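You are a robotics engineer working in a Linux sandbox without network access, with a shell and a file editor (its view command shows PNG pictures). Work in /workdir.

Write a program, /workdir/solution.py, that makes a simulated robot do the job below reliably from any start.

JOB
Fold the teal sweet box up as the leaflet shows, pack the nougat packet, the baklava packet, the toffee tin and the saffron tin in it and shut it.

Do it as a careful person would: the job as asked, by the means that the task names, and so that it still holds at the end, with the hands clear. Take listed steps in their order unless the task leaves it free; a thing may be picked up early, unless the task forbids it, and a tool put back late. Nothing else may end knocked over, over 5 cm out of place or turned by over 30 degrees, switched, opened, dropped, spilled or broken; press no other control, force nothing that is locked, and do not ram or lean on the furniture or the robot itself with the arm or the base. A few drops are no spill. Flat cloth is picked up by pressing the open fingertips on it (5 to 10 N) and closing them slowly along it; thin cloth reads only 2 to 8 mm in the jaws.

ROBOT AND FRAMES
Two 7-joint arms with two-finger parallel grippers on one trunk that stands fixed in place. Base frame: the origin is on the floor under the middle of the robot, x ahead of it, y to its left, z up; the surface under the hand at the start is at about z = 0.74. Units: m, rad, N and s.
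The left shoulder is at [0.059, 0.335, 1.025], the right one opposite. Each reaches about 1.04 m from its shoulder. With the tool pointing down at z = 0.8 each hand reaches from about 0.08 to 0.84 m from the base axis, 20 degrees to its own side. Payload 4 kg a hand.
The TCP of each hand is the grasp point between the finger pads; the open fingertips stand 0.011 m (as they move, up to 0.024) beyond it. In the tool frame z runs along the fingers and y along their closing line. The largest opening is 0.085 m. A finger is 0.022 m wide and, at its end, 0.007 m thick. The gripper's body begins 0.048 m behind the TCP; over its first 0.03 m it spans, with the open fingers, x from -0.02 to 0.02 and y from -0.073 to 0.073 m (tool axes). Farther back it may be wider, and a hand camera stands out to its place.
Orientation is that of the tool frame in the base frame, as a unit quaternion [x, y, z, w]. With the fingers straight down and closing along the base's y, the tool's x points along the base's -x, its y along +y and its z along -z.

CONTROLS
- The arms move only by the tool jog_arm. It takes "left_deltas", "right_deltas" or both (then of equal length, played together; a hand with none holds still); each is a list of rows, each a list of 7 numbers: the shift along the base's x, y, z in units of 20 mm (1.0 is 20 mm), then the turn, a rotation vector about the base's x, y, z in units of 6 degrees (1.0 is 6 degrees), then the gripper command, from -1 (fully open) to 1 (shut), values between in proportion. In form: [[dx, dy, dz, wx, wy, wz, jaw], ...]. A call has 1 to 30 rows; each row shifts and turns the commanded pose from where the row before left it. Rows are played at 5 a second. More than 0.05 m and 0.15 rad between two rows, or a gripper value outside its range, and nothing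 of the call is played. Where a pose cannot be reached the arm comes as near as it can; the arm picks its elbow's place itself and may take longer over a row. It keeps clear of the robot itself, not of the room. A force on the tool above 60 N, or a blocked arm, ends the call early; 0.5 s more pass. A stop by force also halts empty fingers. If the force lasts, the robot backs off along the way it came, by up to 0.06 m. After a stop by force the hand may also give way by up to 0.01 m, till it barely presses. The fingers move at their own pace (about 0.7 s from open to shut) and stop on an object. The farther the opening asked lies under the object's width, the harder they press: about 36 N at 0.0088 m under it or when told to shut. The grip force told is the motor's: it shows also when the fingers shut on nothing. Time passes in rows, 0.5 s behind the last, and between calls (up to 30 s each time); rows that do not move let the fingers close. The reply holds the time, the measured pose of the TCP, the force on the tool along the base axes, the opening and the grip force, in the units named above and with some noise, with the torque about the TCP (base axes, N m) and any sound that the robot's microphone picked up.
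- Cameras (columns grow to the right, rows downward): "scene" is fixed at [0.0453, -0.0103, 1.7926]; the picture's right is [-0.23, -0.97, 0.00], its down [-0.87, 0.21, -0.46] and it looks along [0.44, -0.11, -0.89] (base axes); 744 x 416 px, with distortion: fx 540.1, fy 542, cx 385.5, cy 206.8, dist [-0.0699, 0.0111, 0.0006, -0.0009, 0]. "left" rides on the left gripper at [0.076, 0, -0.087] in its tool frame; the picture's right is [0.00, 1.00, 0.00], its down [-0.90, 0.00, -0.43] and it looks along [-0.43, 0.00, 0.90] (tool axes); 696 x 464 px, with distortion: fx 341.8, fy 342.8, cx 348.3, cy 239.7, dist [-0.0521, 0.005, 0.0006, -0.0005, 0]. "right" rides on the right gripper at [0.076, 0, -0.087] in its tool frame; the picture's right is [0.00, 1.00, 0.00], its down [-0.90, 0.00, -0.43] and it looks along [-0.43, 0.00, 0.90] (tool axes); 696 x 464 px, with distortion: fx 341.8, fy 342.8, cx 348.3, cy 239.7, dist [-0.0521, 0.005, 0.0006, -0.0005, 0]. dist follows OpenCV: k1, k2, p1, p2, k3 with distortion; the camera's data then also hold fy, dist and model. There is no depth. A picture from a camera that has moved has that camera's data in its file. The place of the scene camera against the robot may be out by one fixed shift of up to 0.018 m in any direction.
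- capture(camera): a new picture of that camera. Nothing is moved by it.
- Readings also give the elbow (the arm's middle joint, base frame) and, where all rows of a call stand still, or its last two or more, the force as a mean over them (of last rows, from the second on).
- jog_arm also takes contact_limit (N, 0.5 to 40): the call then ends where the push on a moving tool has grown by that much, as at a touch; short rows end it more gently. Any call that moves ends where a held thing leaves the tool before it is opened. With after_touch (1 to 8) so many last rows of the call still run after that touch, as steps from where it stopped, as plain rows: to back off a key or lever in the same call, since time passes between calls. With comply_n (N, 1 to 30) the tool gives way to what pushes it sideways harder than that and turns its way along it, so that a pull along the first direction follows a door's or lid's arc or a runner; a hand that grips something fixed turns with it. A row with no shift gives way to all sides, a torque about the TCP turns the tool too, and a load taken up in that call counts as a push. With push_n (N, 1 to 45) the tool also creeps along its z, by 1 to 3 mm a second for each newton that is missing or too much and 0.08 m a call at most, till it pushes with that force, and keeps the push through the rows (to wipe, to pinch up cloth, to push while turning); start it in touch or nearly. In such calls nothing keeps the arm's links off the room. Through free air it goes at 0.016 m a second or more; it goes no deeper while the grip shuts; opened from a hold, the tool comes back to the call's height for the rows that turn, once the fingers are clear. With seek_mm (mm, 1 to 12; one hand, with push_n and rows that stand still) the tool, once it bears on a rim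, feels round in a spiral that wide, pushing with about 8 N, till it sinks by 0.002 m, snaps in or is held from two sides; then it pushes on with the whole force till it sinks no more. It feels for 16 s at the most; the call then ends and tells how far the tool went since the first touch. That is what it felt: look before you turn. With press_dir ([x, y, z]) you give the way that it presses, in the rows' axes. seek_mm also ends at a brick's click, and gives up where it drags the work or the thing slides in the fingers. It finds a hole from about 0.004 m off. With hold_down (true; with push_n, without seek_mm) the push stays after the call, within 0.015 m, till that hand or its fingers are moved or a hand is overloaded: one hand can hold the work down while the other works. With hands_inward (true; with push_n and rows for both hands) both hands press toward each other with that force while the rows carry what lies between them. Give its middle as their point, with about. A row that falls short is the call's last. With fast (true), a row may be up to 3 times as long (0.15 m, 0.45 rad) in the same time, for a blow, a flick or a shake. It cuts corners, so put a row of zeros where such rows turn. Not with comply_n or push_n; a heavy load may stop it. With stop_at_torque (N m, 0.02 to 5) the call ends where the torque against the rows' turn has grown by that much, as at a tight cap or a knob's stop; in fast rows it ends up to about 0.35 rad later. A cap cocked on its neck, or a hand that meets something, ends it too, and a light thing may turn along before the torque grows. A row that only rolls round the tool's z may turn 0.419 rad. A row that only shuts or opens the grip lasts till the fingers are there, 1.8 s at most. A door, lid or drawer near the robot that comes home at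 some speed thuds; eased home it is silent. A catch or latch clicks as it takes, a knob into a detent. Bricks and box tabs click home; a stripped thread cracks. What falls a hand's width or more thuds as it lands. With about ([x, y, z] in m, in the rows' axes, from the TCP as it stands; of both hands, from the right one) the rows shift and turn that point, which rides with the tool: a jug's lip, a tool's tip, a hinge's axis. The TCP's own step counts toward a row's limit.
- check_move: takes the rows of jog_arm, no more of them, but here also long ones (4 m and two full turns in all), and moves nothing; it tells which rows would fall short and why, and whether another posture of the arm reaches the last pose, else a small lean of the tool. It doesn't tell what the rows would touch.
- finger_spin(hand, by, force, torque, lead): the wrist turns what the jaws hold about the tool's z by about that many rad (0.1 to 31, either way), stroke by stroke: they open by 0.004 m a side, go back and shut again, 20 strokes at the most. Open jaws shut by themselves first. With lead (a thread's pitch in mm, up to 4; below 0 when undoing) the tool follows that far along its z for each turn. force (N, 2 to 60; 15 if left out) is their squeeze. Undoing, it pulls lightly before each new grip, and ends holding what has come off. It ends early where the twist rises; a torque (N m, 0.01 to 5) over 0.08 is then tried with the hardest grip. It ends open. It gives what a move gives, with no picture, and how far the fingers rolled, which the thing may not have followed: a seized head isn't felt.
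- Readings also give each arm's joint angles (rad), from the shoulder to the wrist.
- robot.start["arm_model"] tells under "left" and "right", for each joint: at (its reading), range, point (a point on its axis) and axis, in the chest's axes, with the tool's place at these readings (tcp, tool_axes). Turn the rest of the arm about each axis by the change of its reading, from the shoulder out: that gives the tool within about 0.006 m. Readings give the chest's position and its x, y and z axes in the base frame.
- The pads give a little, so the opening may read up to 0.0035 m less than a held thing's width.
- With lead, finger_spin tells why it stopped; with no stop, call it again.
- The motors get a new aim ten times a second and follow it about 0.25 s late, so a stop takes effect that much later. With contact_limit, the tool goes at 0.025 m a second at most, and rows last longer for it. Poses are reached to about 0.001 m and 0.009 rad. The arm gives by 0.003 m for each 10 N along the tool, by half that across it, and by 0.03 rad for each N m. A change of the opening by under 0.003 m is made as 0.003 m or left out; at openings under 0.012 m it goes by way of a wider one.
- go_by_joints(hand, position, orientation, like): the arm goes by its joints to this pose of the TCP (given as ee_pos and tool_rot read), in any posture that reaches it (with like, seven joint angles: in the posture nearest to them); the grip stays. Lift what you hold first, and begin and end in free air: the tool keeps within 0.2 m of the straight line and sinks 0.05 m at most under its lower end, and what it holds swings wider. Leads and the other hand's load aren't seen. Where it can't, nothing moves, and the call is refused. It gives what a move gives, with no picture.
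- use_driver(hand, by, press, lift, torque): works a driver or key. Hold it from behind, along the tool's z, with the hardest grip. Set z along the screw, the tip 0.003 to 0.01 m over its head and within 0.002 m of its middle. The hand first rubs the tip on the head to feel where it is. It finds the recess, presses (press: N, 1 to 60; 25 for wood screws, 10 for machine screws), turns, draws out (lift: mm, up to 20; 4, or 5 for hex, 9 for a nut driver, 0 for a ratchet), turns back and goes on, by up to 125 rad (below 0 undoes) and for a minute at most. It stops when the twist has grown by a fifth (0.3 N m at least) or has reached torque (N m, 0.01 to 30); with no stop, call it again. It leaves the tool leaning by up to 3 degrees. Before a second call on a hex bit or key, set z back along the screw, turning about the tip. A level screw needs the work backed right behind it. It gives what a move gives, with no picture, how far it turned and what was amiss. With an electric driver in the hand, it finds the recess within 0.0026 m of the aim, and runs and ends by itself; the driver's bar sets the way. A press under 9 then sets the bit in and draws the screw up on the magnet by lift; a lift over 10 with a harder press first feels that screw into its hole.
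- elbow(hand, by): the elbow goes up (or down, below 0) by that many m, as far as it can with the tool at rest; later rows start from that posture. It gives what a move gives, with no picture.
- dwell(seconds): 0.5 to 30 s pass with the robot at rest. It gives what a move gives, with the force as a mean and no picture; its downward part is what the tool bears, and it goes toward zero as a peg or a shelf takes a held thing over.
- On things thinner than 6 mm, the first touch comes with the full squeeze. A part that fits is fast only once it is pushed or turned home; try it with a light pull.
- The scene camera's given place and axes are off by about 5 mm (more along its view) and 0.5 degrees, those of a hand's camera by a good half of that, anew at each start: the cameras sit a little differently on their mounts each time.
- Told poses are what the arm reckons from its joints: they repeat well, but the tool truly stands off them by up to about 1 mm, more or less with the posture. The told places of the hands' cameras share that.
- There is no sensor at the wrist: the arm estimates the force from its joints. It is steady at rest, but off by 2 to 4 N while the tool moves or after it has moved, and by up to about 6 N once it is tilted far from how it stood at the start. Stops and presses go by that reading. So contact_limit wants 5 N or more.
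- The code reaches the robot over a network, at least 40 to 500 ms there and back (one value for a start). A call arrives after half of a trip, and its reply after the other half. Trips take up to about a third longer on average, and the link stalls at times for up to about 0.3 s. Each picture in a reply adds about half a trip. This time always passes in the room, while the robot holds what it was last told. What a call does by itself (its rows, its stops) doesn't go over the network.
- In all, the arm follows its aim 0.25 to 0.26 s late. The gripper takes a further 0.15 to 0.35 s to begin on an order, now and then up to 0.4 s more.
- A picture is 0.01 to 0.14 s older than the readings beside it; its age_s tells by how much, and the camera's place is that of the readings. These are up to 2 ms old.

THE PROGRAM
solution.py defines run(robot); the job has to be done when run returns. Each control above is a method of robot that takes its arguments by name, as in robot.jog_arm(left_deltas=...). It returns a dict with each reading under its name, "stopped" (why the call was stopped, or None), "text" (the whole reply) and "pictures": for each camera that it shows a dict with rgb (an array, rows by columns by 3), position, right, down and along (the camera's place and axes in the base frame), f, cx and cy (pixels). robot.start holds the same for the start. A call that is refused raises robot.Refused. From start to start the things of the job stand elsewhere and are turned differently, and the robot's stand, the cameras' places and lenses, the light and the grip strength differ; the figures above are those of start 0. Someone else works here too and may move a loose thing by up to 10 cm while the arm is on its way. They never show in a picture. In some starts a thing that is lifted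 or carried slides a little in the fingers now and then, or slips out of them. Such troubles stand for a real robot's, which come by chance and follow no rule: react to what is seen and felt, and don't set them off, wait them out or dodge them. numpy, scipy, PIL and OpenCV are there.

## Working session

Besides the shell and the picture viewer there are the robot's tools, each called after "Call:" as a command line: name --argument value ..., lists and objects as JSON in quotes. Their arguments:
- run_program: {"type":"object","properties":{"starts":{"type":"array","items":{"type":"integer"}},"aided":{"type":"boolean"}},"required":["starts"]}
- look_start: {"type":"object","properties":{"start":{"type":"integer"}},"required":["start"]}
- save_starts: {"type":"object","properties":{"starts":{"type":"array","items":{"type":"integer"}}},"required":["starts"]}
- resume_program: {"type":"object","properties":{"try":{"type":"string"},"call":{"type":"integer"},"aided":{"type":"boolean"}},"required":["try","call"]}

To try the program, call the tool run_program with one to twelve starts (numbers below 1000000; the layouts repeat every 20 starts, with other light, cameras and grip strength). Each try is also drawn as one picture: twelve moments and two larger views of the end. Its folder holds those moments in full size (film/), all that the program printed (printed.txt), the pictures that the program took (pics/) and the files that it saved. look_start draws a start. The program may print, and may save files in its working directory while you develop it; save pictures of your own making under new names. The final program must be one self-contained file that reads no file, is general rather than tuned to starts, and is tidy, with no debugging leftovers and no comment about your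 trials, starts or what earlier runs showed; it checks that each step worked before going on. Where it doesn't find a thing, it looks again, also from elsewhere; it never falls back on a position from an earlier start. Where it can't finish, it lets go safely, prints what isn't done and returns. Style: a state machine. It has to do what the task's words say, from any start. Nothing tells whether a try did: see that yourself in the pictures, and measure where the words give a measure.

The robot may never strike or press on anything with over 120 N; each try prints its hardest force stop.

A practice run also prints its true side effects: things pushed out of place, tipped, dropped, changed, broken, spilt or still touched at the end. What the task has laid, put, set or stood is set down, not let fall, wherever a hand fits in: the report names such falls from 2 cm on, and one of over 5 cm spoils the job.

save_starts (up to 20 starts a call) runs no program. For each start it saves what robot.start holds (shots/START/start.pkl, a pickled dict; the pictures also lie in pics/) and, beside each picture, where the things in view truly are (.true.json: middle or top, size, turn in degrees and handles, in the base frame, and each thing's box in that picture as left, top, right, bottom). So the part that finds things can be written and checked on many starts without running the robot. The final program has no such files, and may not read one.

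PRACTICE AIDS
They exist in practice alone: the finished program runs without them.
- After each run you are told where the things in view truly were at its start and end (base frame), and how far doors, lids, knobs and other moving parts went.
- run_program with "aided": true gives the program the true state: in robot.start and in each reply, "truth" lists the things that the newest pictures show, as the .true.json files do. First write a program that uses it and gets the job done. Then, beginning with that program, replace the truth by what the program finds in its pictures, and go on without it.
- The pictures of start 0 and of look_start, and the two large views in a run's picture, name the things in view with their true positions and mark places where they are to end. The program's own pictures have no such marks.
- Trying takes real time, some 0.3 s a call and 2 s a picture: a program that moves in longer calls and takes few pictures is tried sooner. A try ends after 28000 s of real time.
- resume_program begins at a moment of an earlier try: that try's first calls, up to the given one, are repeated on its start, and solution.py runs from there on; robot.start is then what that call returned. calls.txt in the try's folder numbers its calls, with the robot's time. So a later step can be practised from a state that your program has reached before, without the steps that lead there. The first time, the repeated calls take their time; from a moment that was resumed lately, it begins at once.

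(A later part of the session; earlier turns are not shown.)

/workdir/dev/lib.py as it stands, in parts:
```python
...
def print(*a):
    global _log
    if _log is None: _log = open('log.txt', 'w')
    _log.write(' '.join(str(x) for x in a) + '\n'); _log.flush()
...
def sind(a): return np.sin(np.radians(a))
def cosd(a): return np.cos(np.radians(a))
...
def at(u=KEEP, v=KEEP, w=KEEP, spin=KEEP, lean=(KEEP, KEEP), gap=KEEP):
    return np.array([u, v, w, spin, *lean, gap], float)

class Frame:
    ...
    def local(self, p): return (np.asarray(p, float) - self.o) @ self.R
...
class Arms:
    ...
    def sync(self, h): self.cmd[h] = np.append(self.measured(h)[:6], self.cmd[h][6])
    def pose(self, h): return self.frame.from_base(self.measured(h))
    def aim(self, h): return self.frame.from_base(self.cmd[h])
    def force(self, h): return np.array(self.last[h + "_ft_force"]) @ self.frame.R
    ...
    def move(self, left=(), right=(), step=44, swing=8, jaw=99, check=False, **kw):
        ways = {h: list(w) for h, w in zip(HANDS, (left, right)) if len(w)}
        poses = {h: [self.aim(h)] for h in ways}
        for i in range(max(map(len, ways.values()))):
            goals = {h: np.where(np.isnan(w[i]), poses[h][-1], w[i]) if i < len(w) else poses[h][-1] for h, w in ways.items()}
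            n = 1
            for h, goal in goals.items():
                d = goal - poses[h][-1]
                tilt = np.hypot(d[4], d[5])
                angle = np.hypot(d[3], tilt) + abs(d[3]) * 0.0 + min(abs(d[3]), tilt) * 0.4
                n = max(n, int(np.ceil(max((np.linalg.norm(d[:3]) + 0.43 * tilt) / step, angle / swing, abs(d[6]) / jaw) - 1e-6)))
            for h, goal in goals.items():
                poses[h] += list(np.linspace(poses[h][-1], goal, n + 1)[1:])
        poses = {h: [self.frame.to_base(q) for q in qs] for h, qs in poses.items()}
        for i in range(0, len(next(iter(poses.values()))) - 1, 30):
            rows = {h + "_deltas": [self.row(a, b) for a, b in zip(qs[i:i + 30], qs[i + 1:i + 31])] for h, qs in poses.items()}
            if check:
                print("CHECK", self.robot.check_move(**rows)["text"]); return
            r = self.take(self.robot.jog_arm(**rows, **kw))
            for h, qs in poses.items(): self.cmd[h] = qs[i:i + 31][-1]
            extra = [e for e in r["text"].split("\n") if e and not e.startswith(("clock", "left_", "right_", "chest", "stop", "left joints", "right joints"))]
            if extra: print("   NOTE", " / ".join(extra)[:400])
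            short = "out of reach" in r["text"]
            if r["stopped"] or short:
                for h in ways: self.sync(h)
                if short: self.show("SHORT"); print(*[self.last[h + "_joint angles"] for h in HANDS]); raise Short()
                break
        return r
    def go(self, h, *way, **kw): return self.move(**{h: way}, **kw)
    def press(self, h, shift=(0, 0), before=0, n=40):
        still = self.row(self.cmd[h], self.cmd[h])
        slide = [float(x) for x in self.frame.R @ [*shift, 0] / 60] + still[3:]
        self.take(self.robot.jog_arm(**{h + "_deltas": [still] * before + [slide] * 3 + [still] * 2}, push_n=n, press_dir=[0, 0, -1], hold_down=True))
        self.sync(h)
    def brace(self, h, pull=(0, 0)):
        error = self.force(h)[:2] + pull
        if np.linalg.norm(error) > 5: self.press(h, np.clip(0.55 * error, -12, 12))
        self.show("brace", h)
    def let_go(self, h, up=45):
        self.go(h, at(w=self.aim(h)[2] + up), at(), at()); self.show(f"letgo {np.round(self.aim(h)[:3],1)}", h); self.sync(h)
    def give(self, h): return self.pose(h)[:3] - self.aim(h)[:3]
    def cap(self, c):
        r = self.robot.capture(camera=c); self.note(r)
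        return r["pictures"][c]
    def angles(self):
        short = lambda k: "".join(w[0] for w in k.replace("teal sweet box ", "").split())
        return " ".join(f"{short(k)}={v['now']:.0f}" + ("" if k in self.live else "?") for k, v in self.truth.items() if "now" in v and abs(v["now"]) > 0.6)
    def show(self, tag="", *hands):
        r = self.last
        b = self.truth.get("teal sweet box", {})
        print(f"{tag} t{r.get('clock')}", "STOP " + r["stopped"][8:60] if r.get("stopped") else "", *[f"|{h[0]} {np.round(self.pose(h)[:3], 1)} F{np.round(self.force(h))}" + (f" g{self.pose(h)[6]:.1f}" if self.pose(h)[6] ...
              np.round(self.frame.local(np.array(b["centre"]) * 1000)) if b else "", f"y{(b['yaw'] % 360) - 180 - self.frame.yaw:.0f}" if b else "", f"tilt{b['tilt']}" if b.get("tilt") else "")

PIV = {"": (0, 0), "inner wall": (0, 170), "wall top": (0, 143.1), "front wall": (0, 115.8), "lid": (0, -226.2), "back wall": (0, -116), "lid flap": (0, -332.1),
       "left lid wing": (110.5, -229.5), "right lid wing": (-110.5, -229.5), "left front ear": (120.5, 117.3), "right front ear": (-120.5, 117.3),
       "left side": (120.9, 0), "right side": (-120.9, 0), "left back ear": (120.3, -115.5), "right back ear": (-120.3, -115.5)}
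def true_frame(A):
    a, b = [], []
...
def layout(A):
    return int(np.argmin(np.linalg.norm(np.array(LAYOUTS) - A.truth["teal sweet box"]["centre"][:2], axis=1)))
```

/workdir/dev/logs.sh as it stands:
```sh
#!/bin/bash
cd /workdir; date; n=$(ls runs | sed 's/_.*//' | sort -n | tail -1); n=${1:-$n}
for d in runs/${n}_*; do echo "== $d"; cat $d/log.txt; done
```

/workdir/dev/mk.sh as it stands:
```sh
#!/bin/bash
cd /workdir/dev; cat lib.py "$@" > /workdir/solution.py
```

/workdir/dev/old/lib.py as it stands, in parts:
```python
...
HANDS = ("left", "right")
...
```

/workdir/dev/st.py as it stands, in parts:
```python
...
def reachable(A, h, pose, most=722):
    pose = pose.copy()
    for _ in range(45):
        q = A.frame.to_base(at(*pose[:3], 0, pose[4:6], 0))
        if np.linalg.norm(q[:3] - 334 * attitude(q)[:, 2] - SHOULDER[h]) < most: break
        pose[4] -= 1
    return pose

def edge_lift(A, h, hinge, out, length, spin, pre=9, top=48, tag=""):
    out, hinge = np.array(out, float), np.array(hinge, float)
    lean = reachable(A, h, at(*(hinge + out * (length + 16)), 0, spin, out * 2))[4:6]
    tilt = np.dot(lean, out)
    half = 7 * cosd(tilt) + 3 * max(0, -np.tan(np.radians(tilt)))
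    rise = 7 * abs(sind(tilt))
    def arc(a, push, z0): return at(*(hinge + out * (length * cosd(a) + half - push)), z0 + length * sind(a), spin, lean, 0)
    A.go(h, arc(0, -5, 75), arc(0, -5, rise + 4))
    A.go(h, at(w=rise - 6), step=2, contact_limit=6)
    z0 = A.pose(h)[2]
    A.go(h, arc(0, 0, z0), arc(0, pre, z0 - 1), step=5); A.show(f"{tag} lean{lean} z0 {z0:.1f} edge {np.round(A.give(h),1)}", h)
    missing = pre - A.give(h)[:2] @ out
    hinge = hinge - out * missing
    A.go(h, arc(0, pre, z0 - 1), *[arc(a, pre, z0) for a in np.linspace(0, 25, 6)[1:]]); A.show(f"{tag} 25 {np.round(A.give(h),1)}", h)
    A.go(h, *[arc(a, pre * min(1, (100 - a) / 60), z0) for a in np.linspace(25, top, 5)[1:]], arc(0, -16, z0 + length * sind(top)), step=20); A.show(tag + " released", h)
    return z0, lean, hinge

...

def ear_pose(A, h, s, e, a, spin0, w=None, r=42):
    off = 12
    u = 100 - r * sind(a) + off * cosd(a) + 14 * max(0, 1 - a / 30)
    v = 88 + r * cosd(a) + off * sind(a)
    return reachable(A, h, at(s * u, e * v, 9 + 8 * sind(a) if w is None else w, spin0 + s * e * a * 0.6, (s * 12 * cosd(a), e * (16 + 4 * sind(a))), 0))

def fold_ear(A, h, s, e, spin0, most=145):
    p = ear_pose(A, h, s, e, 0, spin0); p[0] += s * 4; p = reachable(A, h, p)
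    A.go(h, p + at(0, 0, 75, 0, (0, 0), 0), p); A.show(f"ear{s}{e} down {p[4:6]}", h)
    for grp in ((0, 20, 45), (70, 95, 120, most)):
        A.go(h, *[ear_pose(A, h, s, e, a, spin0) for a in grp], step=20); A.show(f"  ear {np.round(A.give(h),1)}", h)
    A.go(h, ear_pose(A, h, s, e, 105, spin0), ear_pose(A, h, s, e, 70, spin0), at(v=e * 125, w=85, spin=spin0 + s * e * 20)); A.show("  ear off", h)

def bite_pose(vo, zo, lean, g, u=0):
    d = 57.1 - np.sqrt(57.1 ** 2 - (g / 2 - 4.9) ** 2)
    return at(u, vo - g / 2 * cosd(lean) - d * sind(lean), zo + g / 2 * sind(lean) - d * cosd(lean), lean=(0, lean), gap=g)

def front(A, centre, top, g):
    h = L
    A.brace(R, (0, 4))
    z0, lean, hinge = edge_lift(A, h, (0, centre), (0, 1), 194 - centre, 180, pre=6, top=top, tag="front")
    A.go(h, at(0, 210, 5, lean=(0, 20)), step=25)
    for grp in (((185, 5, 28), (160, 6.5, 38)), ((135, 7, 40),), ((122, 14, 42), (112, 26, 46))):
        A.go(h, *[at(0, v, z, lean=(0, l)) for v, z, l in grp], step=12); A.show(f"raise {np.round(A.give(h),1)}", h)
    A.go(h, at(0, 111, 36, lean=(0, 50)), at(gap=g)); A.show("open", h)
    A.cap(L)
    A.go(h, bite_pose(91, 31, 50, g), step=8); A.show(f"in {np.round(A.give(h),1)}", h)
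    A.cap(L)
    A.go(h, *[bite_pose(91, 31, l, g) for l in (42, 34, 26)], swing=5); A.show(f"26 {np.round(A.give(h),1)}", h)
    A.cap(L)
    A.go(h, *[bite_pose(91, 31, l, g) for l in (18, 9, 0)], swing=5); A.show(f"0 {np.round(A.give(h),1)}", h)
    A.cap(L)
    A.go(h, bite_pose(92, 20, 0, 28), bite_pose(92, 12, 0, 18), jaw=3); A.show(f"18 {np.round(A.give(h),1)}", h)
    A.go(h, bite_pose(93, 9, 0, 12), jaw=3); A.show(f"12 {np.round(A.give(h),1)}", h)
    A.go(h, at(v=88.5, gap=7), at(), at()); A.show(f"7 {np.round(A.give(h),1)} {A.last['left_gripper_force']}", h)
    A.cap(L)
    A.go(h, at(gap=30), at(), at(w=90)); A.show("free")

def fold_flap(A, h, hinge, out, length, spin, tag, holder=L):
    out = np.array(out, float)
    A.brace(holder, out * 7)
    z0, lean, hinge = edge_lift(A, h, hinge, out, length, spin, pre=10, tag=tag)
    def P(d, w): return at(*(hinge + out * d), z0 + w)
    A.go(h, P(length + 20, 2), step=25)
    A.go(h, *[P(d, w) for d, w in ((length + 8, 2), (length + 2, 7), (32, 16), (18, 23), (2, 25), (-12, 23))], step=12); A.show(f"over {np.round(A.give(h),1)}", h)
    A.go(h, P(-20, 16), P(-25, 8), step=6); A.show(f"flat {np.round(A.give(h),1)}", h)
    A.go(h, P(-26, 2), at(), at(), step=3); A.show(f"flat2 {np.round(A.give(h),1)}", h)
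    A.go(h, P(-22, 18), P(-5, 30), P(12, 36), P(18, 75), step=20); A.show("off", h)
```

```bash
cd /workdir/dev; ./logs.sh | cut -c1-200
```

```text
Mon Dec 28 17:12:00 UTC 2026
== runs/009_start0
above t10.3  |l [-148.1 45.1 100.3] F[1 0 -0] |r [-1.4 -21.4 12.3] F[-1 -1 -2] |  [0 0 1] y-0 
press t12.9  |l [-148.6 45.8 100.9] F[1 0 0] |r [-1.3 -21.9 7.8] F[-4 0 40] |  [0 0 1] y-0 
brace t14.6  |r [-1.3 -21.9 7.7] F[2 1 40] |  [0 0 1] y-0 
side-1 lean[-2 0] z0 0.0 edge [-7 0.6 1.1] t19.1  |l [-148.5 45.6 0.1] F[-8 -2 5] |  [0 0 1] y-0 
side-1 25 [-0.5 1.8 -0.4] t20.9  |l [-135.5 46.8 19.5] F[1 1 1] |  [0 0 1] y-0 
side-1 released t23.5  |l [-164.3 45.6 34.1] F[1 -0 1] |  [0 0 1] y-0 
over [0.5 0.1 -0.2] t27.1  |l [-75.5 45.1 24.8] F[1 1 0] |  [0 0 1] y-0 
off t28.3  |l [-117.8 44.9 85.4] F[1 -0 1] |  [0 0 1] y-0 
brace t31.1  |r [-1.4 -22.1 7.7] F[-2 -0 39] |  [0 0 1] y-0 
side1 lean[2 0] z0 0.6 edge [8 0.8 3.5] t36.6  |l [149.4 45.8 3.1] F[16 -1 1] | ls=3 [0 0 1] y-0 
side1 25 [7.1 1 3.2] t38.4  |l [143.2 46 23.7] F[13 -0 1] | ls=29 [-1 0 1] y-0 
side1 released t40.3  |l [163.9 45.9 35] F[2 0 1] | ls=20 [-1 0 1] y-0 
over [2.7 1.2 1.5] t43.9  |l [78.7 46.2 27.1] F[6 1 2] | ls=134 [-1 0 1] y-0 
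off t44.9  |l [116.6 45.2 84.3] F[2 -0 -0] | ls=69 [-1 0 1] y-0 
brace t44.9  |r [-1.1 -22 7.7] F[-2 -1 42] | ls=69 [-0 0 1] y-0 
ear11 down [12 16] t48.7  |l [127.9 130.6 8.6] F[1 -1 0] | ls=68 [-0 0 1] y-0 
  ear [-1.3 0.4 -0.2] t50.5  |l [77.5 126.6 14.5] F[3 -0 0] | lfe=48 ls=72 [-0 0 1] y-0 
  ear [-1.8 0.4 -0.8] t53.6  |l [64.3 60.8 12.8] F[-0 0 2] | lfe=138 ls=62 [-0 0 1] y-0 
  ear off t56.4  |l [63.2 126.2 84.7] F[2 -1 0] | lfe=70 ls=61 [1 0 1] y-0 
ear-11 down [-12 16] t58.5  |l [-130.9 130.9 8.5] F[1 -2 1] | lfe=70? ls=61 [1 0 1] y-0 
  ear [-1.1 -0 -0.7] t60.4  |l [-79.9 126.2 14] F[1 -1 0] | lfe=70? ls=61 [1 0 1] y-0 
  ear [-1.2 0 -0.8] t63.4  |l [-67.3 60.5 12.8] F[1 0 -1] | lfe=70? ls=61 [1 0 1] y-0 
  ear off t66.4  |l [-66.5 125.5 85.1] F[1 -1 -0] | lfe=70? ls=61 [1 -1 1] y-0 
brace t66.4  |r [-1.4 -21.8 7.8] F[-2 -0 39] | lfe=70? ls=61 [0 -0 1] y-0 
front lean[0 2] z0 0.2 edge [-1.1 3 1.1] t71.8  |l [-1.1 198 0.3] F[2 6 4] | lfe=70 ls=61 [0 -0 1] y-0 
front 25 [-1.3 5.3 -1.5] t73.6  |l [-1.3 189 36.3] F[3 7 1] | iw=9 wt=10 fw=12 lfe=70 ls=61 [0 -0 1] y-0 
front released t75.7  |l [-1.3 215.2 66.4] F[1 -1 1] | iw=-1 wt=-2 fw=2 lfe=70 ls=61 [0 -0 1] y-0 
raise [-1.5 0.9 -0.2] t78.9  |l [-1.5 160.9 6.3] F[2 -2 1] | wt=-1 fw=1 lfe=70 ls=61 [0 -0 1] y-0 
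raise [-1.7 0.7 -0.4] t80.3  |l [-1.7 135.7 6.6] F[2 -1 1] | wt=-1 fw=2 lfe=70 ls=61 [0 -0 1] y-0 
raise [-1.6 0.5 0] t81.7  |l [-1.6 112.5 26] F[2 -1 1] | wt=-1 fw=2 lfe=70 ls=61 [0 -0 1] y-0 
open t83.4  |l [-1.1 112.3 35.5] F[1 -2 -1] g38.0 | wt=-1 fw=2 lfe=70 ls=61 [0 -0 1] y-0 
in [-1.1 0.9 -0.4] t85.2  |l [-1.1 78.3 44] F[1 -1 1] g38.0 | wt=-1 fw=2 lfe=70 ls=61 [0 -0 1] y-0 
26 [-1.1 1.1 -0.1] t88.0  |l [-1.1 74.3 37.7] F[-0 -1 2] g38.0 | wt=-1 fw=2 lfe=70 ls=61 [0 -0 1] y-0 
0 [-1 2 0.1] t90.0  |l [-1 74 29.3] F[2 -1 2] g38.0 | wt=-1 fw=2 lfe=70 ls=61 [0 -0 1] y-0 
18 [-2.4 1.2 -1.2] t92.5  |l [-2.4 84.2 10.7] F[1 1 1] g18.0 | wt=-1 fw=2 lfe=70 ls=61 [0 -0 1] y-0 
12 [-1.5 1.5 -0.4] t93.5  |l [-1.5 88.5 8.6] F[2 -1 1] g12.0 | wt=-1 fw=2 lfe=70 ls=61 [0 -0 1] y-0 
7 [-2.2 0.8 -1.1] 0.0 t94.7  |l [-2.2 89.3 7.9] F[1 0 1] g8.0 | wt=-1 fw=2 lfe=70 ls=61 [0 -0 1] y-0 
free t97.7  |l [-1.9 89 89.5] F[1 0 1] g30.0 |r [-0.9 -21.9 7.6] F[-2 -2 40] | wt=-1 fw=2 lfe=70 ls=61 [0 -0 1] y-0 
letgo [-1.5 -21.5 52.7] t99.2  |r [-5.4 -25.3 31] F[1 -0 -3] | wt=-1 fw=2 lfe=70 ls=61 [0 -0 1] y-0 
end t99.2  |l [-1.5 89 89.1] F[1 0 3] g30.0 |r [-5.4 -25.3 31] F[1 -0 -3] | wt=-1 fw=2 lfe=70 ls=61 [0 -0 1] y-0 
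== runs/009_start2
above t10.7  |l [-150.2 46.3 98.2] F[-1 -0 -1] |r [1.1 -18.3 10.2] F[-0 -0 -1] |  [-0 -0 1] y-0 
press t13.8  |l [-150.5 46.8 98.7] F[-1 -0 -1] |r [0.8 -17.9 7.4] F[-6 -1 40] |  [-0 1 1] y-0 
brace t15.7  |r [0.8 -18 7.4] F[2 1 40] |  [-0 1 1] y-0 
side-1 lean[-2 0] z0 -0.4 edge [-2.4 0.1 3.4] t20.2  |l [-143.9 45.1 2] F[-7 1 9] |  [-0 -0 1] y-0 
side-1 25 [0.4 -0.3 0.1] t22.2  |l [-130.1 44.7 19.6] F[0 -1 -1] |  [-0 -0 1] y-0 
side-1 released t24.2  |l [-159.2 45.2 34.3] F[-0 -0 -1] |  [-0 -0 1] y-0 
over [0.4 0.2 0.4] t28.3  |l [-75.6 45.2 25] F[-1 0 0] |  [-0 -0 1] y-0 
off t30.2  |l [-117.7 44.7 83.9] F[0 1 -2] |  [-0 -0 1] y-0 
brace t34.1  |r [0.5 -18 7.3] F[-4 -0 41] |  [-0 -0 1] y-0 
side1 lean[2 0] z0 -0.5 edge [7.3 0.9 2.3] t39.8  |l [148.8 45.9 0.8] F[13 -1 -1] | ls=1 [-0 -0 1] y-0 
side1 25 [7.2 0.9 3] t41.7  |l [142.7 45.9 22.4] F[12 -1 0] | ls=29 [-0 -0 1] y-0 
side1 released t43.7  |l [163.7 46.1 34.1] F[-1 1 -1] | ls=19 [-0 -0 1] y-0 
over [3.2 0.6 1.7] t47.7  |l [79.2 45.6 26.2] F[4 1 0] | ls=133 [-0 -0 1] y-0 
off t49.6  |l [117.7 46.4 84.7] F[0 1 -1] | ls=68 [-0 -0 1] y-0 
brace t49.6  |r [0.6 -18.2 7.3] F[-4 -0 41] | ls=68 [0 -1 1] y-0 
ear11 down [12 16] t53.4  |l [130.5 131.1 8.5] F[1 0 -0] | ls=68 [0 -1 1] y-0 
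  ear [0.2 1.6 -0.7] t56.2  |l [79 127.8 14] F[1 1 0] | lfe=45 ls=71 [0 -1 1] y-0 
  ear [0.5 0.9 -0.4] t60.2  |l [66.6 61.4 13.2] F[-1 1 1] | lfe=142 ls=65 [0 -1 1] y-0 
  ear off t63.2  |l [64.4 126.5 84.3] F[-0 1 -1] | lfe=75 ls=63 [0 -1 1] y-0 
ear-11 down [-12 16] t65.4  |l [-130.5 131.4 8.2] F[1 -0 1] | lfe=75? ls=63 [0 -1 1] y-0 
  ear [0.2 0.9 -0.9] t67.4  |l [-78.6 127.1 13.7] F[-0 -0 -0] | lfe=75? ls=63 [0 -1 1] y-0 
  ear [0 1.4 -0.8] t70.6  |l [-66.1 61.9 12.8] F[-0 0 -1] | lfe=75? ls=63 [0 -1 1] y-0 
  ear off t73.5  |l [-64.8 127.3 84.2] F[-0 -1 -0] | lfe=75? ls=63 [0 -1 1] y-0 
brace t75.9  |r [0.7 -18.1 7.3] F[-1 -1 39] | lfe=75? ls=63 [-0 -1 1] y-0 
front lean[0 2] z0 -0.4 edge [-0.6 2.9 1] t81.5  |l [-0.6 197.9 -0.4] F[-3 4 1] | lfe=75 ls=63 [-0 -1 1] y-0 
front 25 [-0.7 7 -0.9] t83.5  |l [-0.7 194.1 20.3] F[1 10 1] | wt=7 iw=7 fw=5 lfe=75 ls=63 [-0 -1 1] y-0 
front released t85.7  |l [-0.3 213.8 43] F[0 -1 0] | wt=12 iw=3 lfe=75 ls=63 [-0 -1 1] y-0 
raise [4.3 25.3 6.4] t89.2  |l [4.3 185.3 12.9] F[-7 39 18] | wt=17 iw=11 lfe=75 ls=63 [2 -7 1] y-1 
raise [0 0 0] t90.5 STOP in row 3 (left hand): the force on the tool passed i |l [5 182.3 15.2] F[-0 -0 -0] | wt=17 iw=9 lfe=75 ls=63 [2 -8 1] y-1 
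raise [1.9 5.5 1.4] t93.0  |l [1.9 117.5 27.4] F[1 7 5] | wt=29 iw=16 lfe=75 ls=63 [2 -62 1] y-0 
open t95.0  |l [0.7 112.7 35.5] F[-1 2 1] g44.4 | wt=31 iw=17 fw=18 lfe=75 ls=63 [2 -62 1] y-0 
in [1.1 1.6 0.1] t97.4  |l [1.1 76.4 46.3] F[-1 1 2] g46.7 | wt=59 iw=20 fw=20 lfe=75 ls=63 [2 -62 1] y-0 
26 [0.8 0.8 1] t99.8  |l [0.8 70.8 39.3] F[1 2 1] g46.7 | wt=87 iw=19 fw=10 lfe=75 ls=63 [2 -62 1] y-0 
0 [-0.1 0.5 1.8] t102.4  |l [-0.1 69.5 30.2] F[1 1 3] g45.2 | wt=121 iw=18 fw=2 lfe=83 ls=63 [2 -62 1] y-0 
18 [0.2 0.2 2.6] t106.3  |l [0.2 83.2 14.5] F[-0 2 5] g16.8 | wt=123 iw=12 lfe=80 ls=63 [2 -62 1] y-0 
12 [0 1.3 1.7] t108.0  |l [0 88.3 10.7] F[-1 2 5] g11.6 | wt=113 iw=11 lfe=75 ls=63 [2 -62 1] y-0 
7 [-0.1 1.1 1.2] 0.1 t109.3  |l [-0.1 89.6 10.2] F[-1 3 4] g6.4 | wt=103 iw=10 lfe=75 ls=63 [2 -62 1] y-0 
free t112.7  |l [0 88.3 90.3] F[-0 0 -0] g30.4 |r [3 -25.4 8.1] F[-0 -4 4] | wt=70 iw=7 fw=7 lfe=75 ls=63 [2 -62 1] y-0 
letgo [0.7 -18.1 52.3] t114.3  |r [2.8 -24.5 52.1] F[1 -1 -2] | wt=69 iw=7 fw=7 lfe=75 ls=63 [2 -62 1] y-0 
end t114.3  |l [-0.2 88.8 89.9] F[-1 1 -1] g30.4 |r [2.8 -24.5 52.1] F[1 -1 -2] | wt=69 iw=7 fw=7 lfe=75 ls=63 [2 -62 1] y-0 
== runs/009_start3
above t10.8  |l [-2.4 -196.2 12.6] F[-0 1 -1] |r [-148.8 -264.3 98.7] F[-0 -1 1] |  [-0 -0 1] y0 
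press t13.7  |l [-2 -197 7.2] F[-8 9 40] |r [-149.5 -263.9 98.8] F[-0 -2 1] |  [-0 -0 1] y0 
brace t15.5  |l [-2.1 -196.9 7.3] F[1 -1 39] |  [-0 -0 1] y0 
near wing lean[-2 0] z0 -0.5 edge [-7.7 -0.1 0.7] t19.9  |r [-136.7 -265.1 -0.8] F[-14 4 6] |  [-0 -0 1] y0 
near wing 25 [-10.1 -0.2 -2.1] t21.8  |r [-133.1 -265.2 14.3] F[-15 4 -2] | rlw=22 [-0 -0 1] y0 
near wing released t23.8  |r [-152.1 -264.6 29.2] F[-0 -1 0] | rlw=19 [-0 -0 1] y0 
over [-2.9 -0.1 -0.3] t27.7  |r [-80.6 -265.1 22.2] F[-8 1 0] | rlw=130 [-0 -0 2] y0 
flat [-0.8 -0 0.4] t29.2  |r [-65.5 -265 7.9] F[-4 -1 4] | rlw=168 [-0 -0 2] y0 
flat2 [-1.1 0.1 4.1] t31.0  |r [-64.8 -264.9 5.6] F[-5 -3 14] | rlw=172 [-0 -0 2] y0 
off t33.1  |r [-107.5 -264.2 74.3] F[-1 -2 -3] | rlw=95 [-0 -0 2] y0 
brace t36.2  |l [-1.1 -196.6 7.4] F[-3 2 40] | rlw=95 [-0 -0 1] y0 
far wing lean[2 0] z0 -1.0 edge [8.2 -0.2 2.3] t41.9  |r [137.2 -265.2 0.3] F[12 -0 -1] | llw=2 rlw=95 [-0 -0 1] y0 
far wing 25 [8 -0.3 2.7] t43.9  |r [131.4 -265.3 18.6] F[11 -0 -1] | llw=29 rlw=95 [-0 -0 1] y0 
far wing released t45.8  |r [153.6 -264.9 28] F[-3 -2 -1] | llw=18 rlw=95 [-0 -0 1] y0 
over [3.5 -0 1.2] t49.7  |r [81.6 -265 23.2] F[4 0 0] | llw=128 rlw=95 [-0 -0 1] y0 
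flat [4.2 0.2 3] t51.3  |r [69.4 -264.8 10] F[4 -1 4] | llw=163 rlw=95 [1 -0 1] y0 
flat2 [3.5 -0 4.5] t53.0  |r [67.6 -265 5.5] F[4 -2 8] | llw=172 rlw=95 [1 -0 1] y0 
off t55.7  |r [108.6 -265.4 73.6] F[-1 0 -2] | llw=94 rlw=95 [1 -0 1] y0 
brace t57.9  |l [-1.8 -196.8 7.4] F[-2 5 40] | llw=94 rlw=95 [0 -0 1] y0 
flap lean[0 -2] z0 -1.0 edge [0.1 -8.5 1.3] t64.8  |r [0.1 -357.5 -0.7] F[0 -15 2] | llw=94 rlw=95 [0 -0 1] y0 
flap 25 [0.1 -8.7 1] t66.8  |r [0.1 -352.5 16.6] F[-0 -13 0] | llw=94 lf=26 rlw=95 [0 -0 1] y0 
flap released t68.7  |r [0 -374 28.6] F[-1 1 -0] | llw=94 lf=20 rlw=95 [0 1 1] y0 
over [-0.6 -2 0.6] t72.8  |r [-0.6 -301.1 22.6] F[-1 -6 -1] | llw=94 lf=130 rlw=95 [0 1 1] y0 
flat [-0.1 -2.1 1.7] t74.3  |r [-0.1 -288.3 8.7] F[0 -3 4] | llw=94 lf=166 rlw=95 [0 1 1] y0 
flat2 [0.4 -1.7 4.5] t76.1  |r [0.4 -286.8 5.5] F[-2 -3 12] | llw=94 lf=172 rlw=95 [0 1 1] y0 
off t78.1  |r [-0.4 -330.1 74.2] F[-1 -1 -2] | llw=94 lf=95 rlw=95 [0 1 1] y0 
letgo [-1.8 -196.8 52.4] t79.6  |l [-9.6 -189.5 22.2] F[1 1 -0] | llw=94 lf=95 rlw=95 [0 1 2] y0 
end t79.6  |l [-9.6 -189.5 22.2] F[1 1 -0] |r [0.2 -329.7 73.9] F[-1 -0 -1] | llw=94 lf=95 rlw=95 [0 1 2] y0 
== runs/009_start5
above t11.0  |l [0.9 -195.6 10] F[1 2 1] |r [-150.4 -263.8 99.8] F[-0 -1 -0] |  [0 -0 1] y-0 
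press t13.7  |l [2 -195.3 7.4] F[-13 5 39] |r [-150.4 -263.9 100.2] F[-1 -0 -0] |  [0 -0 1] y-0 
brace t15.9 STOP in row 5 (left hand): the arm was blocked; the comma |l [2.9 -194.7 9] F[-2 4 3] |  [0 -0 2] y-0 
near wing lean[-2 0] z0 -0.5 edge [-1.4 1 3.8] t20.3  |r [-130.4 -264 2.3] F[-5 0 7] |  [0 -0 2] y-0 
near wing 25 [-0.1 0.4 0.1] t22.1  |r [-116.8 -264.6 16.5] F[-0 0 -0] |  [0 -0 1] y-0 
near wing released t24.0  |r [-147 -265.1 29] F[1 -0 -0] |  [0 -0 1] y-0 
over [-0.1 -0.3 -0.4] t27.7  |r [-71.5 -265.3 22.1] F[-1 0 -0] |  [0 -0 1] y-0 
flat [-0.1 -0.2 -0.1] t29.2  |r [-58.5 -265.2 7.4] F[-1 0 2] |  [0 -0 1] y-0 
flat2 [0.1 0.1 0.9] t30.8  |r [-57.3 -264.9 2.4] F[-1 -0 3] |  [0 -0 1] y-0 
off t32.7  |r [-102.1 -264.4 74.4] F[1 -1 -1] |  [0 -0 1] y-0 
brace t35.6  |l [5.2 -195.6 7.7] F[-16 9 37] |  [0 -0 1] y-0 
far wing lean[-6 0] z0 0.1 edge [8.6 -1 3.9] t42.2  |r [137.9 -266 3] F[17 2 -2] | llw=5 [1 -0 1] y-0 
far wing 25 [7.5 -1.3 4.7] t44.0  |r [131.6 -266.3 21.7] F[13 0 1] | llw=34 [1 -1 1] y-0 
far wing released t46.6  |r [152.7 -265.2 30.4] F[-1 -1 -1] | llw=22 [2 -1 1] y-0 
over [2.1 -0.8 2.5] t50.4  |r [80.7 -265.8 25.7] F[5 -1 -0] | llw=132 [2 -1 1] y-0 
flat [2.7 -0.7 4.4] t51.8  |r [68.3 -265.7 12.6] F[4 -1 4] | llw=162 [3 -1 1] y-0 
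flat2 [2 -1 4.7] t53.5  |r [66.6 -266 6.9] F[2 -0 6] | llw=172 [3 -1 1] y-0 
off t55.5  |r [108.1 -265.2 75.7] F[-1 -0 -1] | llw=93 [3 -1 1] y-0 
brace t57.4  |l [4.7 -196.2 7.9] F[-5 4 39] | llw=93 [-0 0 1] y-0 
flap lean[0 -2] z0 0.0 edge [-0.3 -8.5 0.7] t64.1  |r [-0.3 -357.5 -0.3] F[-2 -11 4] | llw=93 [1 -1 1] y-0 
flap 25 [-0.1 -10.2 -1.9] t66.0  |r [-0.1 -354 14.7] F[-1 -12 -1] | lf=23 llw=93 [1 0 1] y-0 
flap released t68.0  |r [-0.1 -373.9 29.1] F[1 -0 -1] | lf=18 llw=93 [1 0 1] y-0 
over [0.3 -2.8 -0.6] t71.7  |r [0.3 -302 22.4] F[-0 -5 0] | lf=130 llw=93 [1 0 1] y-0 
flat [1.1 -2.4 1.6] t73.2  |r [1.1 -288.6 9.6] F[-1 -4 3] | lf=166 llw=93 [1 0 1] y-0 
flat2 [1.2 -2 3.9] t74.8  |r [1.2 -287.2 5.9] F[-1 -3 7] | lf=172 llw=93 [1 0 1] y-0 
off t76.7  |r [-0.2 -329.8 75.3] F[0 0 -1] | lf=93 llw=93 [1 0 1] y-0 
letgo [4.7 -196.2 52.9] t78.1  |l [-4.2 -191.4 19.7] F[-1 -0 0] | lf=93 llw=93 [1 0 2] y-0 
end t78.1  |l [-4.2 -191.4 19.7] F[-1 -0 0] |r [0.6 -329.8 73.9] F[0 -0 -1] | lf=93 llw=93 [1 0 2] y-0 
== runs/009_start7
above t10.3  |l [-148.6 44.4 99.1] F[0 -0 -0] |r [-2.2 -21.4 11.7] F[-0 1 0] |  [-0 -0 1] y-0 
press t13.0  |l [-149.4 44.5 99.5] F[1 -0 -0] |r [-0.9 -21.1 7.6] F[-9 -3 39] |  [1 -0 1] y-0 
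brace t14.6  |r [-0.9 -21.1 7.6] F[2 2 38] |  [1 -0 1] y-0 
side-1 lean[-2 0] z0 -0.3 edge [-7.5 1 0.9] t18.9  |l [-149 46 -0.4] F[-12 1 5] |  [-0 -0 1] y-0 
side-1 25 [-10.4 0.9 -4.6] t20.6  |l [-146 45.9 15] F[-13 -2 -1] | rs=19 [1 -0 1] y-0 
side-1 released t23.1  |l [-165.4 46.5 34.1] F[1 -1 0] | rs=17 [1 -0 1] y-0 
over [-3.8 0.4 -0.4] t26.8  |l [-79.8 45.4 24.3] F[-6 1 2] | rs=134 [1 -0 1] y-0 
off t27.8  |l [-118.3 46.8 83.7] F[-1 -1 -1] | rs=69 [1 -0 1] y-0 
brace t30.7  |r [-1 -21.2 7.4] F[-5 -1 41] | rs=68 [1 -0 1] y-0 
side1 lean[-14 0] z0 0.3 edge [7.5 1.3 4.5] t35.9  |l [149.5 46.3 3.8] F[16 -1 0] | rs=68 ls=4 [1 -0 1] y-0 
side1 25 [6.8 1.3 4.6] t37.6  |l [142.9 46.3 24.7] F[14 -1 2] | rs=68 ls=31 [1 -0 1] y-0 
side1 released t39.5  |l [164 45.2 35.4] F[0 -1 -0] | rs=68 ls=21 [-0 -0 1] y-0 
over [3.1 1.3 3.4] t43.3  |l [79.1 46.3 28.7] F[7 -2 2] | rs=68 ls=135 lbe=-2 lfe=-2 [1 -0 1] y-0 
off t44.4  |l [117.5 45 85.2] F[1 -0 1] | rs=68 ls=69 lbe=-1 lfe=-1 [1 -0 1] y-0 
brace t44.4  |r [-1.2 -21 7.4] F[-4 -0 40] | rs=68 ls=69 lbe=-1 lfe=-1 [0 -0 1] y-0 
ear11 down [-3 16] t48.0  |l [129.4 129.4 9.1] F[1 -0 0] | rs=68 ls=69 lbe=-1 lfe=-1 [0 -0 1] y-0 
  ear [-0.2 -0.3 -0.4] t49.9  |l [78.6 125.9 14.2] F[1 0 1] | rs=68 ls=76 lbe=-1 lfe=47 [0 -0 1] y-0 
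  ear [-1.5 -0.5 0.2] t52.9  |l [64.6 60 13.8] F[0 -0 -0] | rs=68 ls=66 lbe=-1 lfe=141 [0 -0 1] y-0 
  ear off t55.7  |l [62.8 125.1 84.7] F[-1 -2 1] | rs=68 ls=64 lbe=-1 lfe=71 [0 -0 1] y1 
ear-11 down [-12 16] t58.0  |l [-131.4 129.8 8.9] F[-0 0 1] | rs=68 ls=64 lbe=-1 lfe=71? [0 -0 1] y1 
  ear [-0.5 0.1 -0] t59.7  |l [-79.3 126.3 14.7] F[-1 1 1] | rfe=46 rs=72 ls=64 lbe=-1 lfe=71? [0 -0 1] y1 
  ear [-1.6 -1.4 -0.9] t62.7  |l [-67.7 59.1 12.7] F[0 1 -0] | rfe=145 rs=65 ls=64 lbe=-1 lfe=71? [0 -0 1] y1 
  ear off t65.5  |l [-66.5 124.3 84.6] F[0 -1 0] | rfe=73 rs=62 ls=64 lbe=-1 lfe=71? [0 -0 1] y1 
brace t65.5  |r [-1.1 -21.1 7.5] F[-3 -1 40] | rfe=73 rs=62 ls=64 lbe=-1 lfe=71? [0 -0 1] y0 
front lean[0 2] z0 -0.5 edge [-1.4 2.9 0.9] t70.5  |l [-1.4 197.9 -0.6] F[-1 4 7] | rfe=73 rs=62 ls=64 lbe=-1? lfe=71 [0 -0 1] y0 
front 25 [-1.5 6.6 -1.6] t72.3  |l [-1.5 192.1 27.1] F[-0 9 1] | iw=8 rfe=73 wt=9 fw=8 rs=62 ls=64 lbe=-1? lfe=71 [0 -0 1] y0 
front released t74.3  |l [-1.8 213.1 55.1] F[0 1 1] | iw=-2 rfe=73 wt=9 rs=62 ls=64 lbe=-1 lfe=71? [0 -0 1] y0 
raise [2.9 28.3 0.5] t77.4  |l [2.9 188.3 7] F[-3 31 6] | iw=1 rfe=73 wt=11 rs=62 ls=64 lbe=-1? lfe=71 [2 -4 1] y-1 
raise [0 0 0] t79.0 STOP in row 3 (left hand): the arm was blocked (hand on s |l [7.4 184.7 2.3] F[3 1 0] | rfe=73 wt=10 rs=62 ls=64 lbe=-1? lfe=71 [3 -10 1] y-2 
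raise [-0.2 0.8 1.2] t81.2  |l [-0.2 112.8 27.2] F[1 4 2] | iw=104 rfe=74 wt=34 fw=2 rs=62 ls=64 lbe=-1? lfe=74 [3 -10 1] y-2 
open t82.8  |l [-0.8 110.3 37.3] F[1 3 2] g38.1 | iw=98 rfe=73 wt=28 rs=62 ls=64 lbe=-1? lfe=71 [3 -10 1] y-2 
in [-1.2 -1 0.5] t84.5  |l [-1.2 76.5 44.9] F[2 3 1] g38.1 | iw=119 rfe=78 wt=35 fw=2 rs=62 ls=64 lbe=-1? lfe=78 [3 -10 1] y-2 
26 [-1.2 -0.6 0.8] t86.3  |l [-1.2 72.6 38.5] F[0 1 2] g38.1 | iw=113 rfe=75 wt=30 rs=62 ls=64 lbe=-1? lfe=75 [3 -9 1] y-2 
0 [-0.7 -1.8 -0.9] t88.2  |l [-0.7 70.2 28.3] F[-1 0 0] g38.1 | iw=64 rfe=73 wt=17 rs=62 ls=64 lbe=-1? lfe=71 [4 -9 1] y-2 
18 [-1 -1.2 -0.3] t90.5  |l [-1 81.8 11.6] F[-1 -0 0] g17.8 | iw=64 rfe=73 wt=17 rs=62 ls=64 lbe=-1? lfe=71 [4 -9 1] y-2 
12 [-0.3 -1.8 -0.5] t91.5  |l [-0.3 85.2 8.5] F[-0 -0 1] g11.9 | iw=64 rfe=73 wt=17 rs=62 ls=64 lbe=-1? lfe=71 [4 -9 1] y-2 
7 [-0.5 -1.7 -0.1] 0.1 t92.7  |l [-0.5 86.8 8.9] F[-0 -0 1] g5.9 | iw=64 rfe=73 wt=17 rs=62 ls=64 lbe=-1? lfe=71 [4 -9 1] y-2 
free t94.7  |l [-1.5 87.2 89.4] F[-0 -0 -1] g30.1 |r [2.1 -29 7.7] F[-4 -9 39] | iw=64 rfe=73 wt=17 rs=62 ls=64 lbe=-1? lfe=71 [4 -9 1] y-2 
letgo [-1.6 -21.1 52.4] t96.1  |r [-9.5 -27.4 20.3] F[-0 -0 0] | iw=64 rfe=73 wt=17 rs=62 ls=64 lbe=-1? lfe=71 [4 -9 1] y-2 
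end t96.1  |l [-0.7 86.8 88.7] F[-1 -1 1] g30.1 |r [-9.5 -27.4 20.3] F[-0 -0 0] | iw=64 rfe=73 wt=17 rs=62 ls=64 lbe=-1? lfe=71 [4 -9 1] y-2 
```

```bash
cd /workdir/dev
python3 - <<'E'
s=open('lib.py').read()
s=s.replace("def press(self, h, shift=(0, 0), before=0, n=40)","def press(self, h, shift=(0, 0), before=0, n=34)")
s=s.replace('''        self.show("brace", h)\n''','''        if self.last["stopped"] or self.force(h)[2] < 25: self.show("BRACE", h)\n''')
s=s.replace('''def let_go(self, h, up=45):
        self.go(h, at(w=self.aim(h)[2] + up), at(), at()); self.show(f"letgo {np.round(self.aim(h)[:3],1)}", h); self.sync(h)''','''def let_go(self, h, up=70):
        self.go(h, at(w=self.aim(h)[2] + up), at(), at(), step=24); self.sync(h)''')
s=s.replace("        ways = {h: list(w)","        if kw.get('fast'): swing *= 2.8\n        ways = {h: list(w)")
old=s[s.index("    def angles(self)"):s.index("PIV = ")]
new='''    def angles(self):
        short = lambda k: "".join(w[0] for w in k.replace("teal sweet box ", "").split())
        now = {short(k): round(v["now"]) for k, v in self.truth.items() if "now" in v}
        old, self.shown = getattr(self, "shown", {}), now
        return " ".join(f"{k}={v}" for k, v in now.items() if abs(v - old.get(k, 0)) > 1)
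    def show(self, tag="", *hands):
        r = self.last
        I = lambda a: ",".join(f"{x:.0f}" for x in np.round(a) + 0.0)
        b = self.truth.get("teal sweet box", {})
        c = [*self.frame.local(np.array(b["centre"]) * 1000)[:2], (b['yaw'] % 360) - 180 - self.frame.yaw, b.get("tilt", 0)] if b else [0]
        print(f"{tag} t{r.get('clock'):.0f}" + (" STOP " + r["stopped"][8:60] if r.get("stopped") else ""), *[f"{h[0]} {I(self.pose(h)[:3])} d{I(self.give(h))} F{I(self.force(h))}" + (f" g{self.pose(h)[6]:.1f}" if self.pose(h)[6] > 0.5 else "") for h in hands or HANDS], self.angles(), "box" + I(c) if np.abs(c).max() > 1.5 else "")

'''
s=s.replace(old,new)
open('lib.py','w').write(s)
s=open('st.py').read()
old=s[s.index("def edge_lift"):s.index("def ear_pose")]
new='''OVER = [4, 8, 0]
def edge_lift(A, h, hinge0, out, length, spin, pre=9, top=48, tag=""):
    out = np.array(out, float)
    for overhang in OVER:
        hinge = np.array(hinge0, float)
        lean = reachable(A, h, at(*(hinge + out * (length + 16)), 0, spin, -out * overhang))[4:6]
        tilt = np.dot(lean, out)
        half = 6 * cosd(tilt) - 3 * np.tan(np.radians(tilt))
        rise = 7 * abs(sind(tilt))
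        def arc(a, push, z0): return at(*(hinge + out * (length * cosd(a) + half - push)), z0 + length * sind(a) - 0.35 * max(push - 1, 0) * out[0], spin, lean, 0)
        A.go(h, arc(0, -6, 70), arc(0, -6, rise + 4))
        A.go(h, at(w=rise - 6), step=2, contact_limit=6)
        z0 = A.pose(h)[2]
        A.go(h, arc(0, 0, z0), arc(0, 4.5, z0), step=4); A.show(f"{tag} lean{lean} z0 {z0:.1f} z {A.pose(h)[2]:.1f} give {A.give(h)[:2] @ out:.1f}", h)
        hinge = hinge - out * np.clip(3.5 - A.give(h)[:2] @ out, -4, 4)
        A.go(h, arc(1, (pre + 4) / 2, z0), *[arc(a, pre, z0) for a in (3, 8, 13, 19, 25)]); A.show(" 25", h)
        if A.give(h)[:2] @ out > 3: break
        A.go(h, at(w=45))
    A.go(h, *[arc(a, pre * min(1, (100 - a) / 60), z0) for a in np.linspace(25, top, 5)[1:]], arc(0, -16, z0 + length * sind(top)), step=20); A.show(" released", h)
    return z0, lean, hinge

def fold_side(A, s):
    h, V = L, 45
    A.brace(R, (s * 6, 0))
    z0, lean, hinge = edge_lift(A, h, (s * 96.5, V), (s, 0), 47, 270, tag=f"side{s}")
    A.go(h, at(s * 164, V, z0 + 2), *[at(s * u, V, z0 + w) for u, w in ((152, 2), (146, 8), (136, 19), (118, 27), (100, 28), (76, 25))], step=17); A.show(" over", h)
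    A.go(h, at(s * 100, V, 45), at(s * 118, V, 85))

'''
s=s.replace(old,new)
old=s[s.index("def fold_ear"):s.index("def bite_pose")]
new='''def fold_ear(A, h, s, e, spin0, most=145):
    p = ear_pose(A, h, s, e, 0, spin0); p[0] += s * 4; p = reachable(A, h, p)
    A.go(h, p + at(0, 0, 75, 0, (0, 0), 0), p)
    A.go(h, *[ear_pose(A, h, s, e, a, spin0) for a in (0, 20, 45, 70, 95, 120, most)], step=22); A.show(f"ear{s}{e}", h)
    A.go(h, ear_pose(A, h, s, e, 105, spin0), ear_pose(A, h, s, e, 70, spin0), at(v=e * 125, w=85, spin=spin0 + s * e * 20))

'''
s=s.replace(old,new).replace("spin0 + s * e * a * 0.6","spin0 + s * e * a * 0.45")
old=s[s.index("def front"):s.index("def fold_flap")]
new='''def front(A, g):
    h = L
    A.brace(R, (0, 4))
    z0, lean, hinge = edge_lift(A, h, (0, 143), (0, 1), 50, 180, pre=8, top=65, tag="front")
    A.go(h, at(0, 212, 2.5, lean=(0, 0)), at(v=205), step=25)
    for grp in (((190, 10, 10), (172, 24, 25)), ((150, 36, 35), (125, 42, 35), (110, 42, 35)), ((135, 40, 38), (165, 25, 38), (162, 7, 38)), ((138, 6.5, 40),), ((124, 13, 42), (112, 26, 46))):
        A.go(h, *[at(0, v, z, lean=(0, l)) for v, z, l in grp], step=13); A.show(" raise", h)
    A.go(h, at(0, 111, 36, lean=(0, 50)), at(gap=g)); A.show(" open", h)
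    A.cap(L)
    A.go(h, bite_pose(91, 31, 50, g), step=8); A.show(" in", h)
    A.go(h, *[bite_pose(91, 31, l, g) for l in (42, 34, 26)], swing=5); A.show(" 26", h)
    A.cap(L)
    A.go(h, *[bite_pose(91, 31, l, g) for l in (18, 9, 0)], swing=5); A.show(" 0", h)
    A.cap(L)
    A.go(h, bite_pose(92, 20, 0, 28), bite_pose(92, 12, 0, 18), jaw=3); A.show(" 18", h)
    A.go(h, bite_pose(93, 9, 0, 12), jaw=3); A.show(" 12", h)
    A.go(h, at(v=88.5, gap=7), at(), at()); A.show(f" 7 {A.last['left_gripper_force']}", h)
    A.cap(L)
    A.go(h, at(gap=30), at(), at(w=90)); A.show("free", h)

'''
s=s.replace(old,new)
open('st.py','w').write(s)
E
cat > e9.py <<'E'

def run(robot):
    A = Arms(robot)
    k = layout(A)
    if k == 2: OVER[:] = [8, 4, 0]
    true_frame(A)
    A.move(left=[at(-100, 220, 200, 270, (0, 0), 0)], right=[at(-30, -220, 200, -270, (0, -10), 0)], fast=True)
    A.cap("scene")
    A.move(left=[at(-155, 45, 90)], right=[at(0, -20, 10, lean=(-8, -20))])
    A.press(R, (-8, -3), 4); A.show("press", R)
    fold_side(A, -1)
    A.go(L, at(0, 70, 95))
    fold_side(A, 1)
    true_frame(A)
    A.go(L, at(120, 125, 90, 180), fast=True)
    fold_ear(A, L, 1, 1, 180)
    fold_ear(A, L, -1, 1, 180)
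    A.cap("scene")
    true_frame(A)
    front(A, {0: 38, 7: 38, 2: 44}[k])
    A.let_go(R)
    A.cap(L); A.cap("scene"); A.show("end")
E
./mk.sh st.py e9.py; python3 fake.py 0 7 2
```

```text
0 ok 133.9 80
7 ok 133.9 80
2 ok 134.5 80
```

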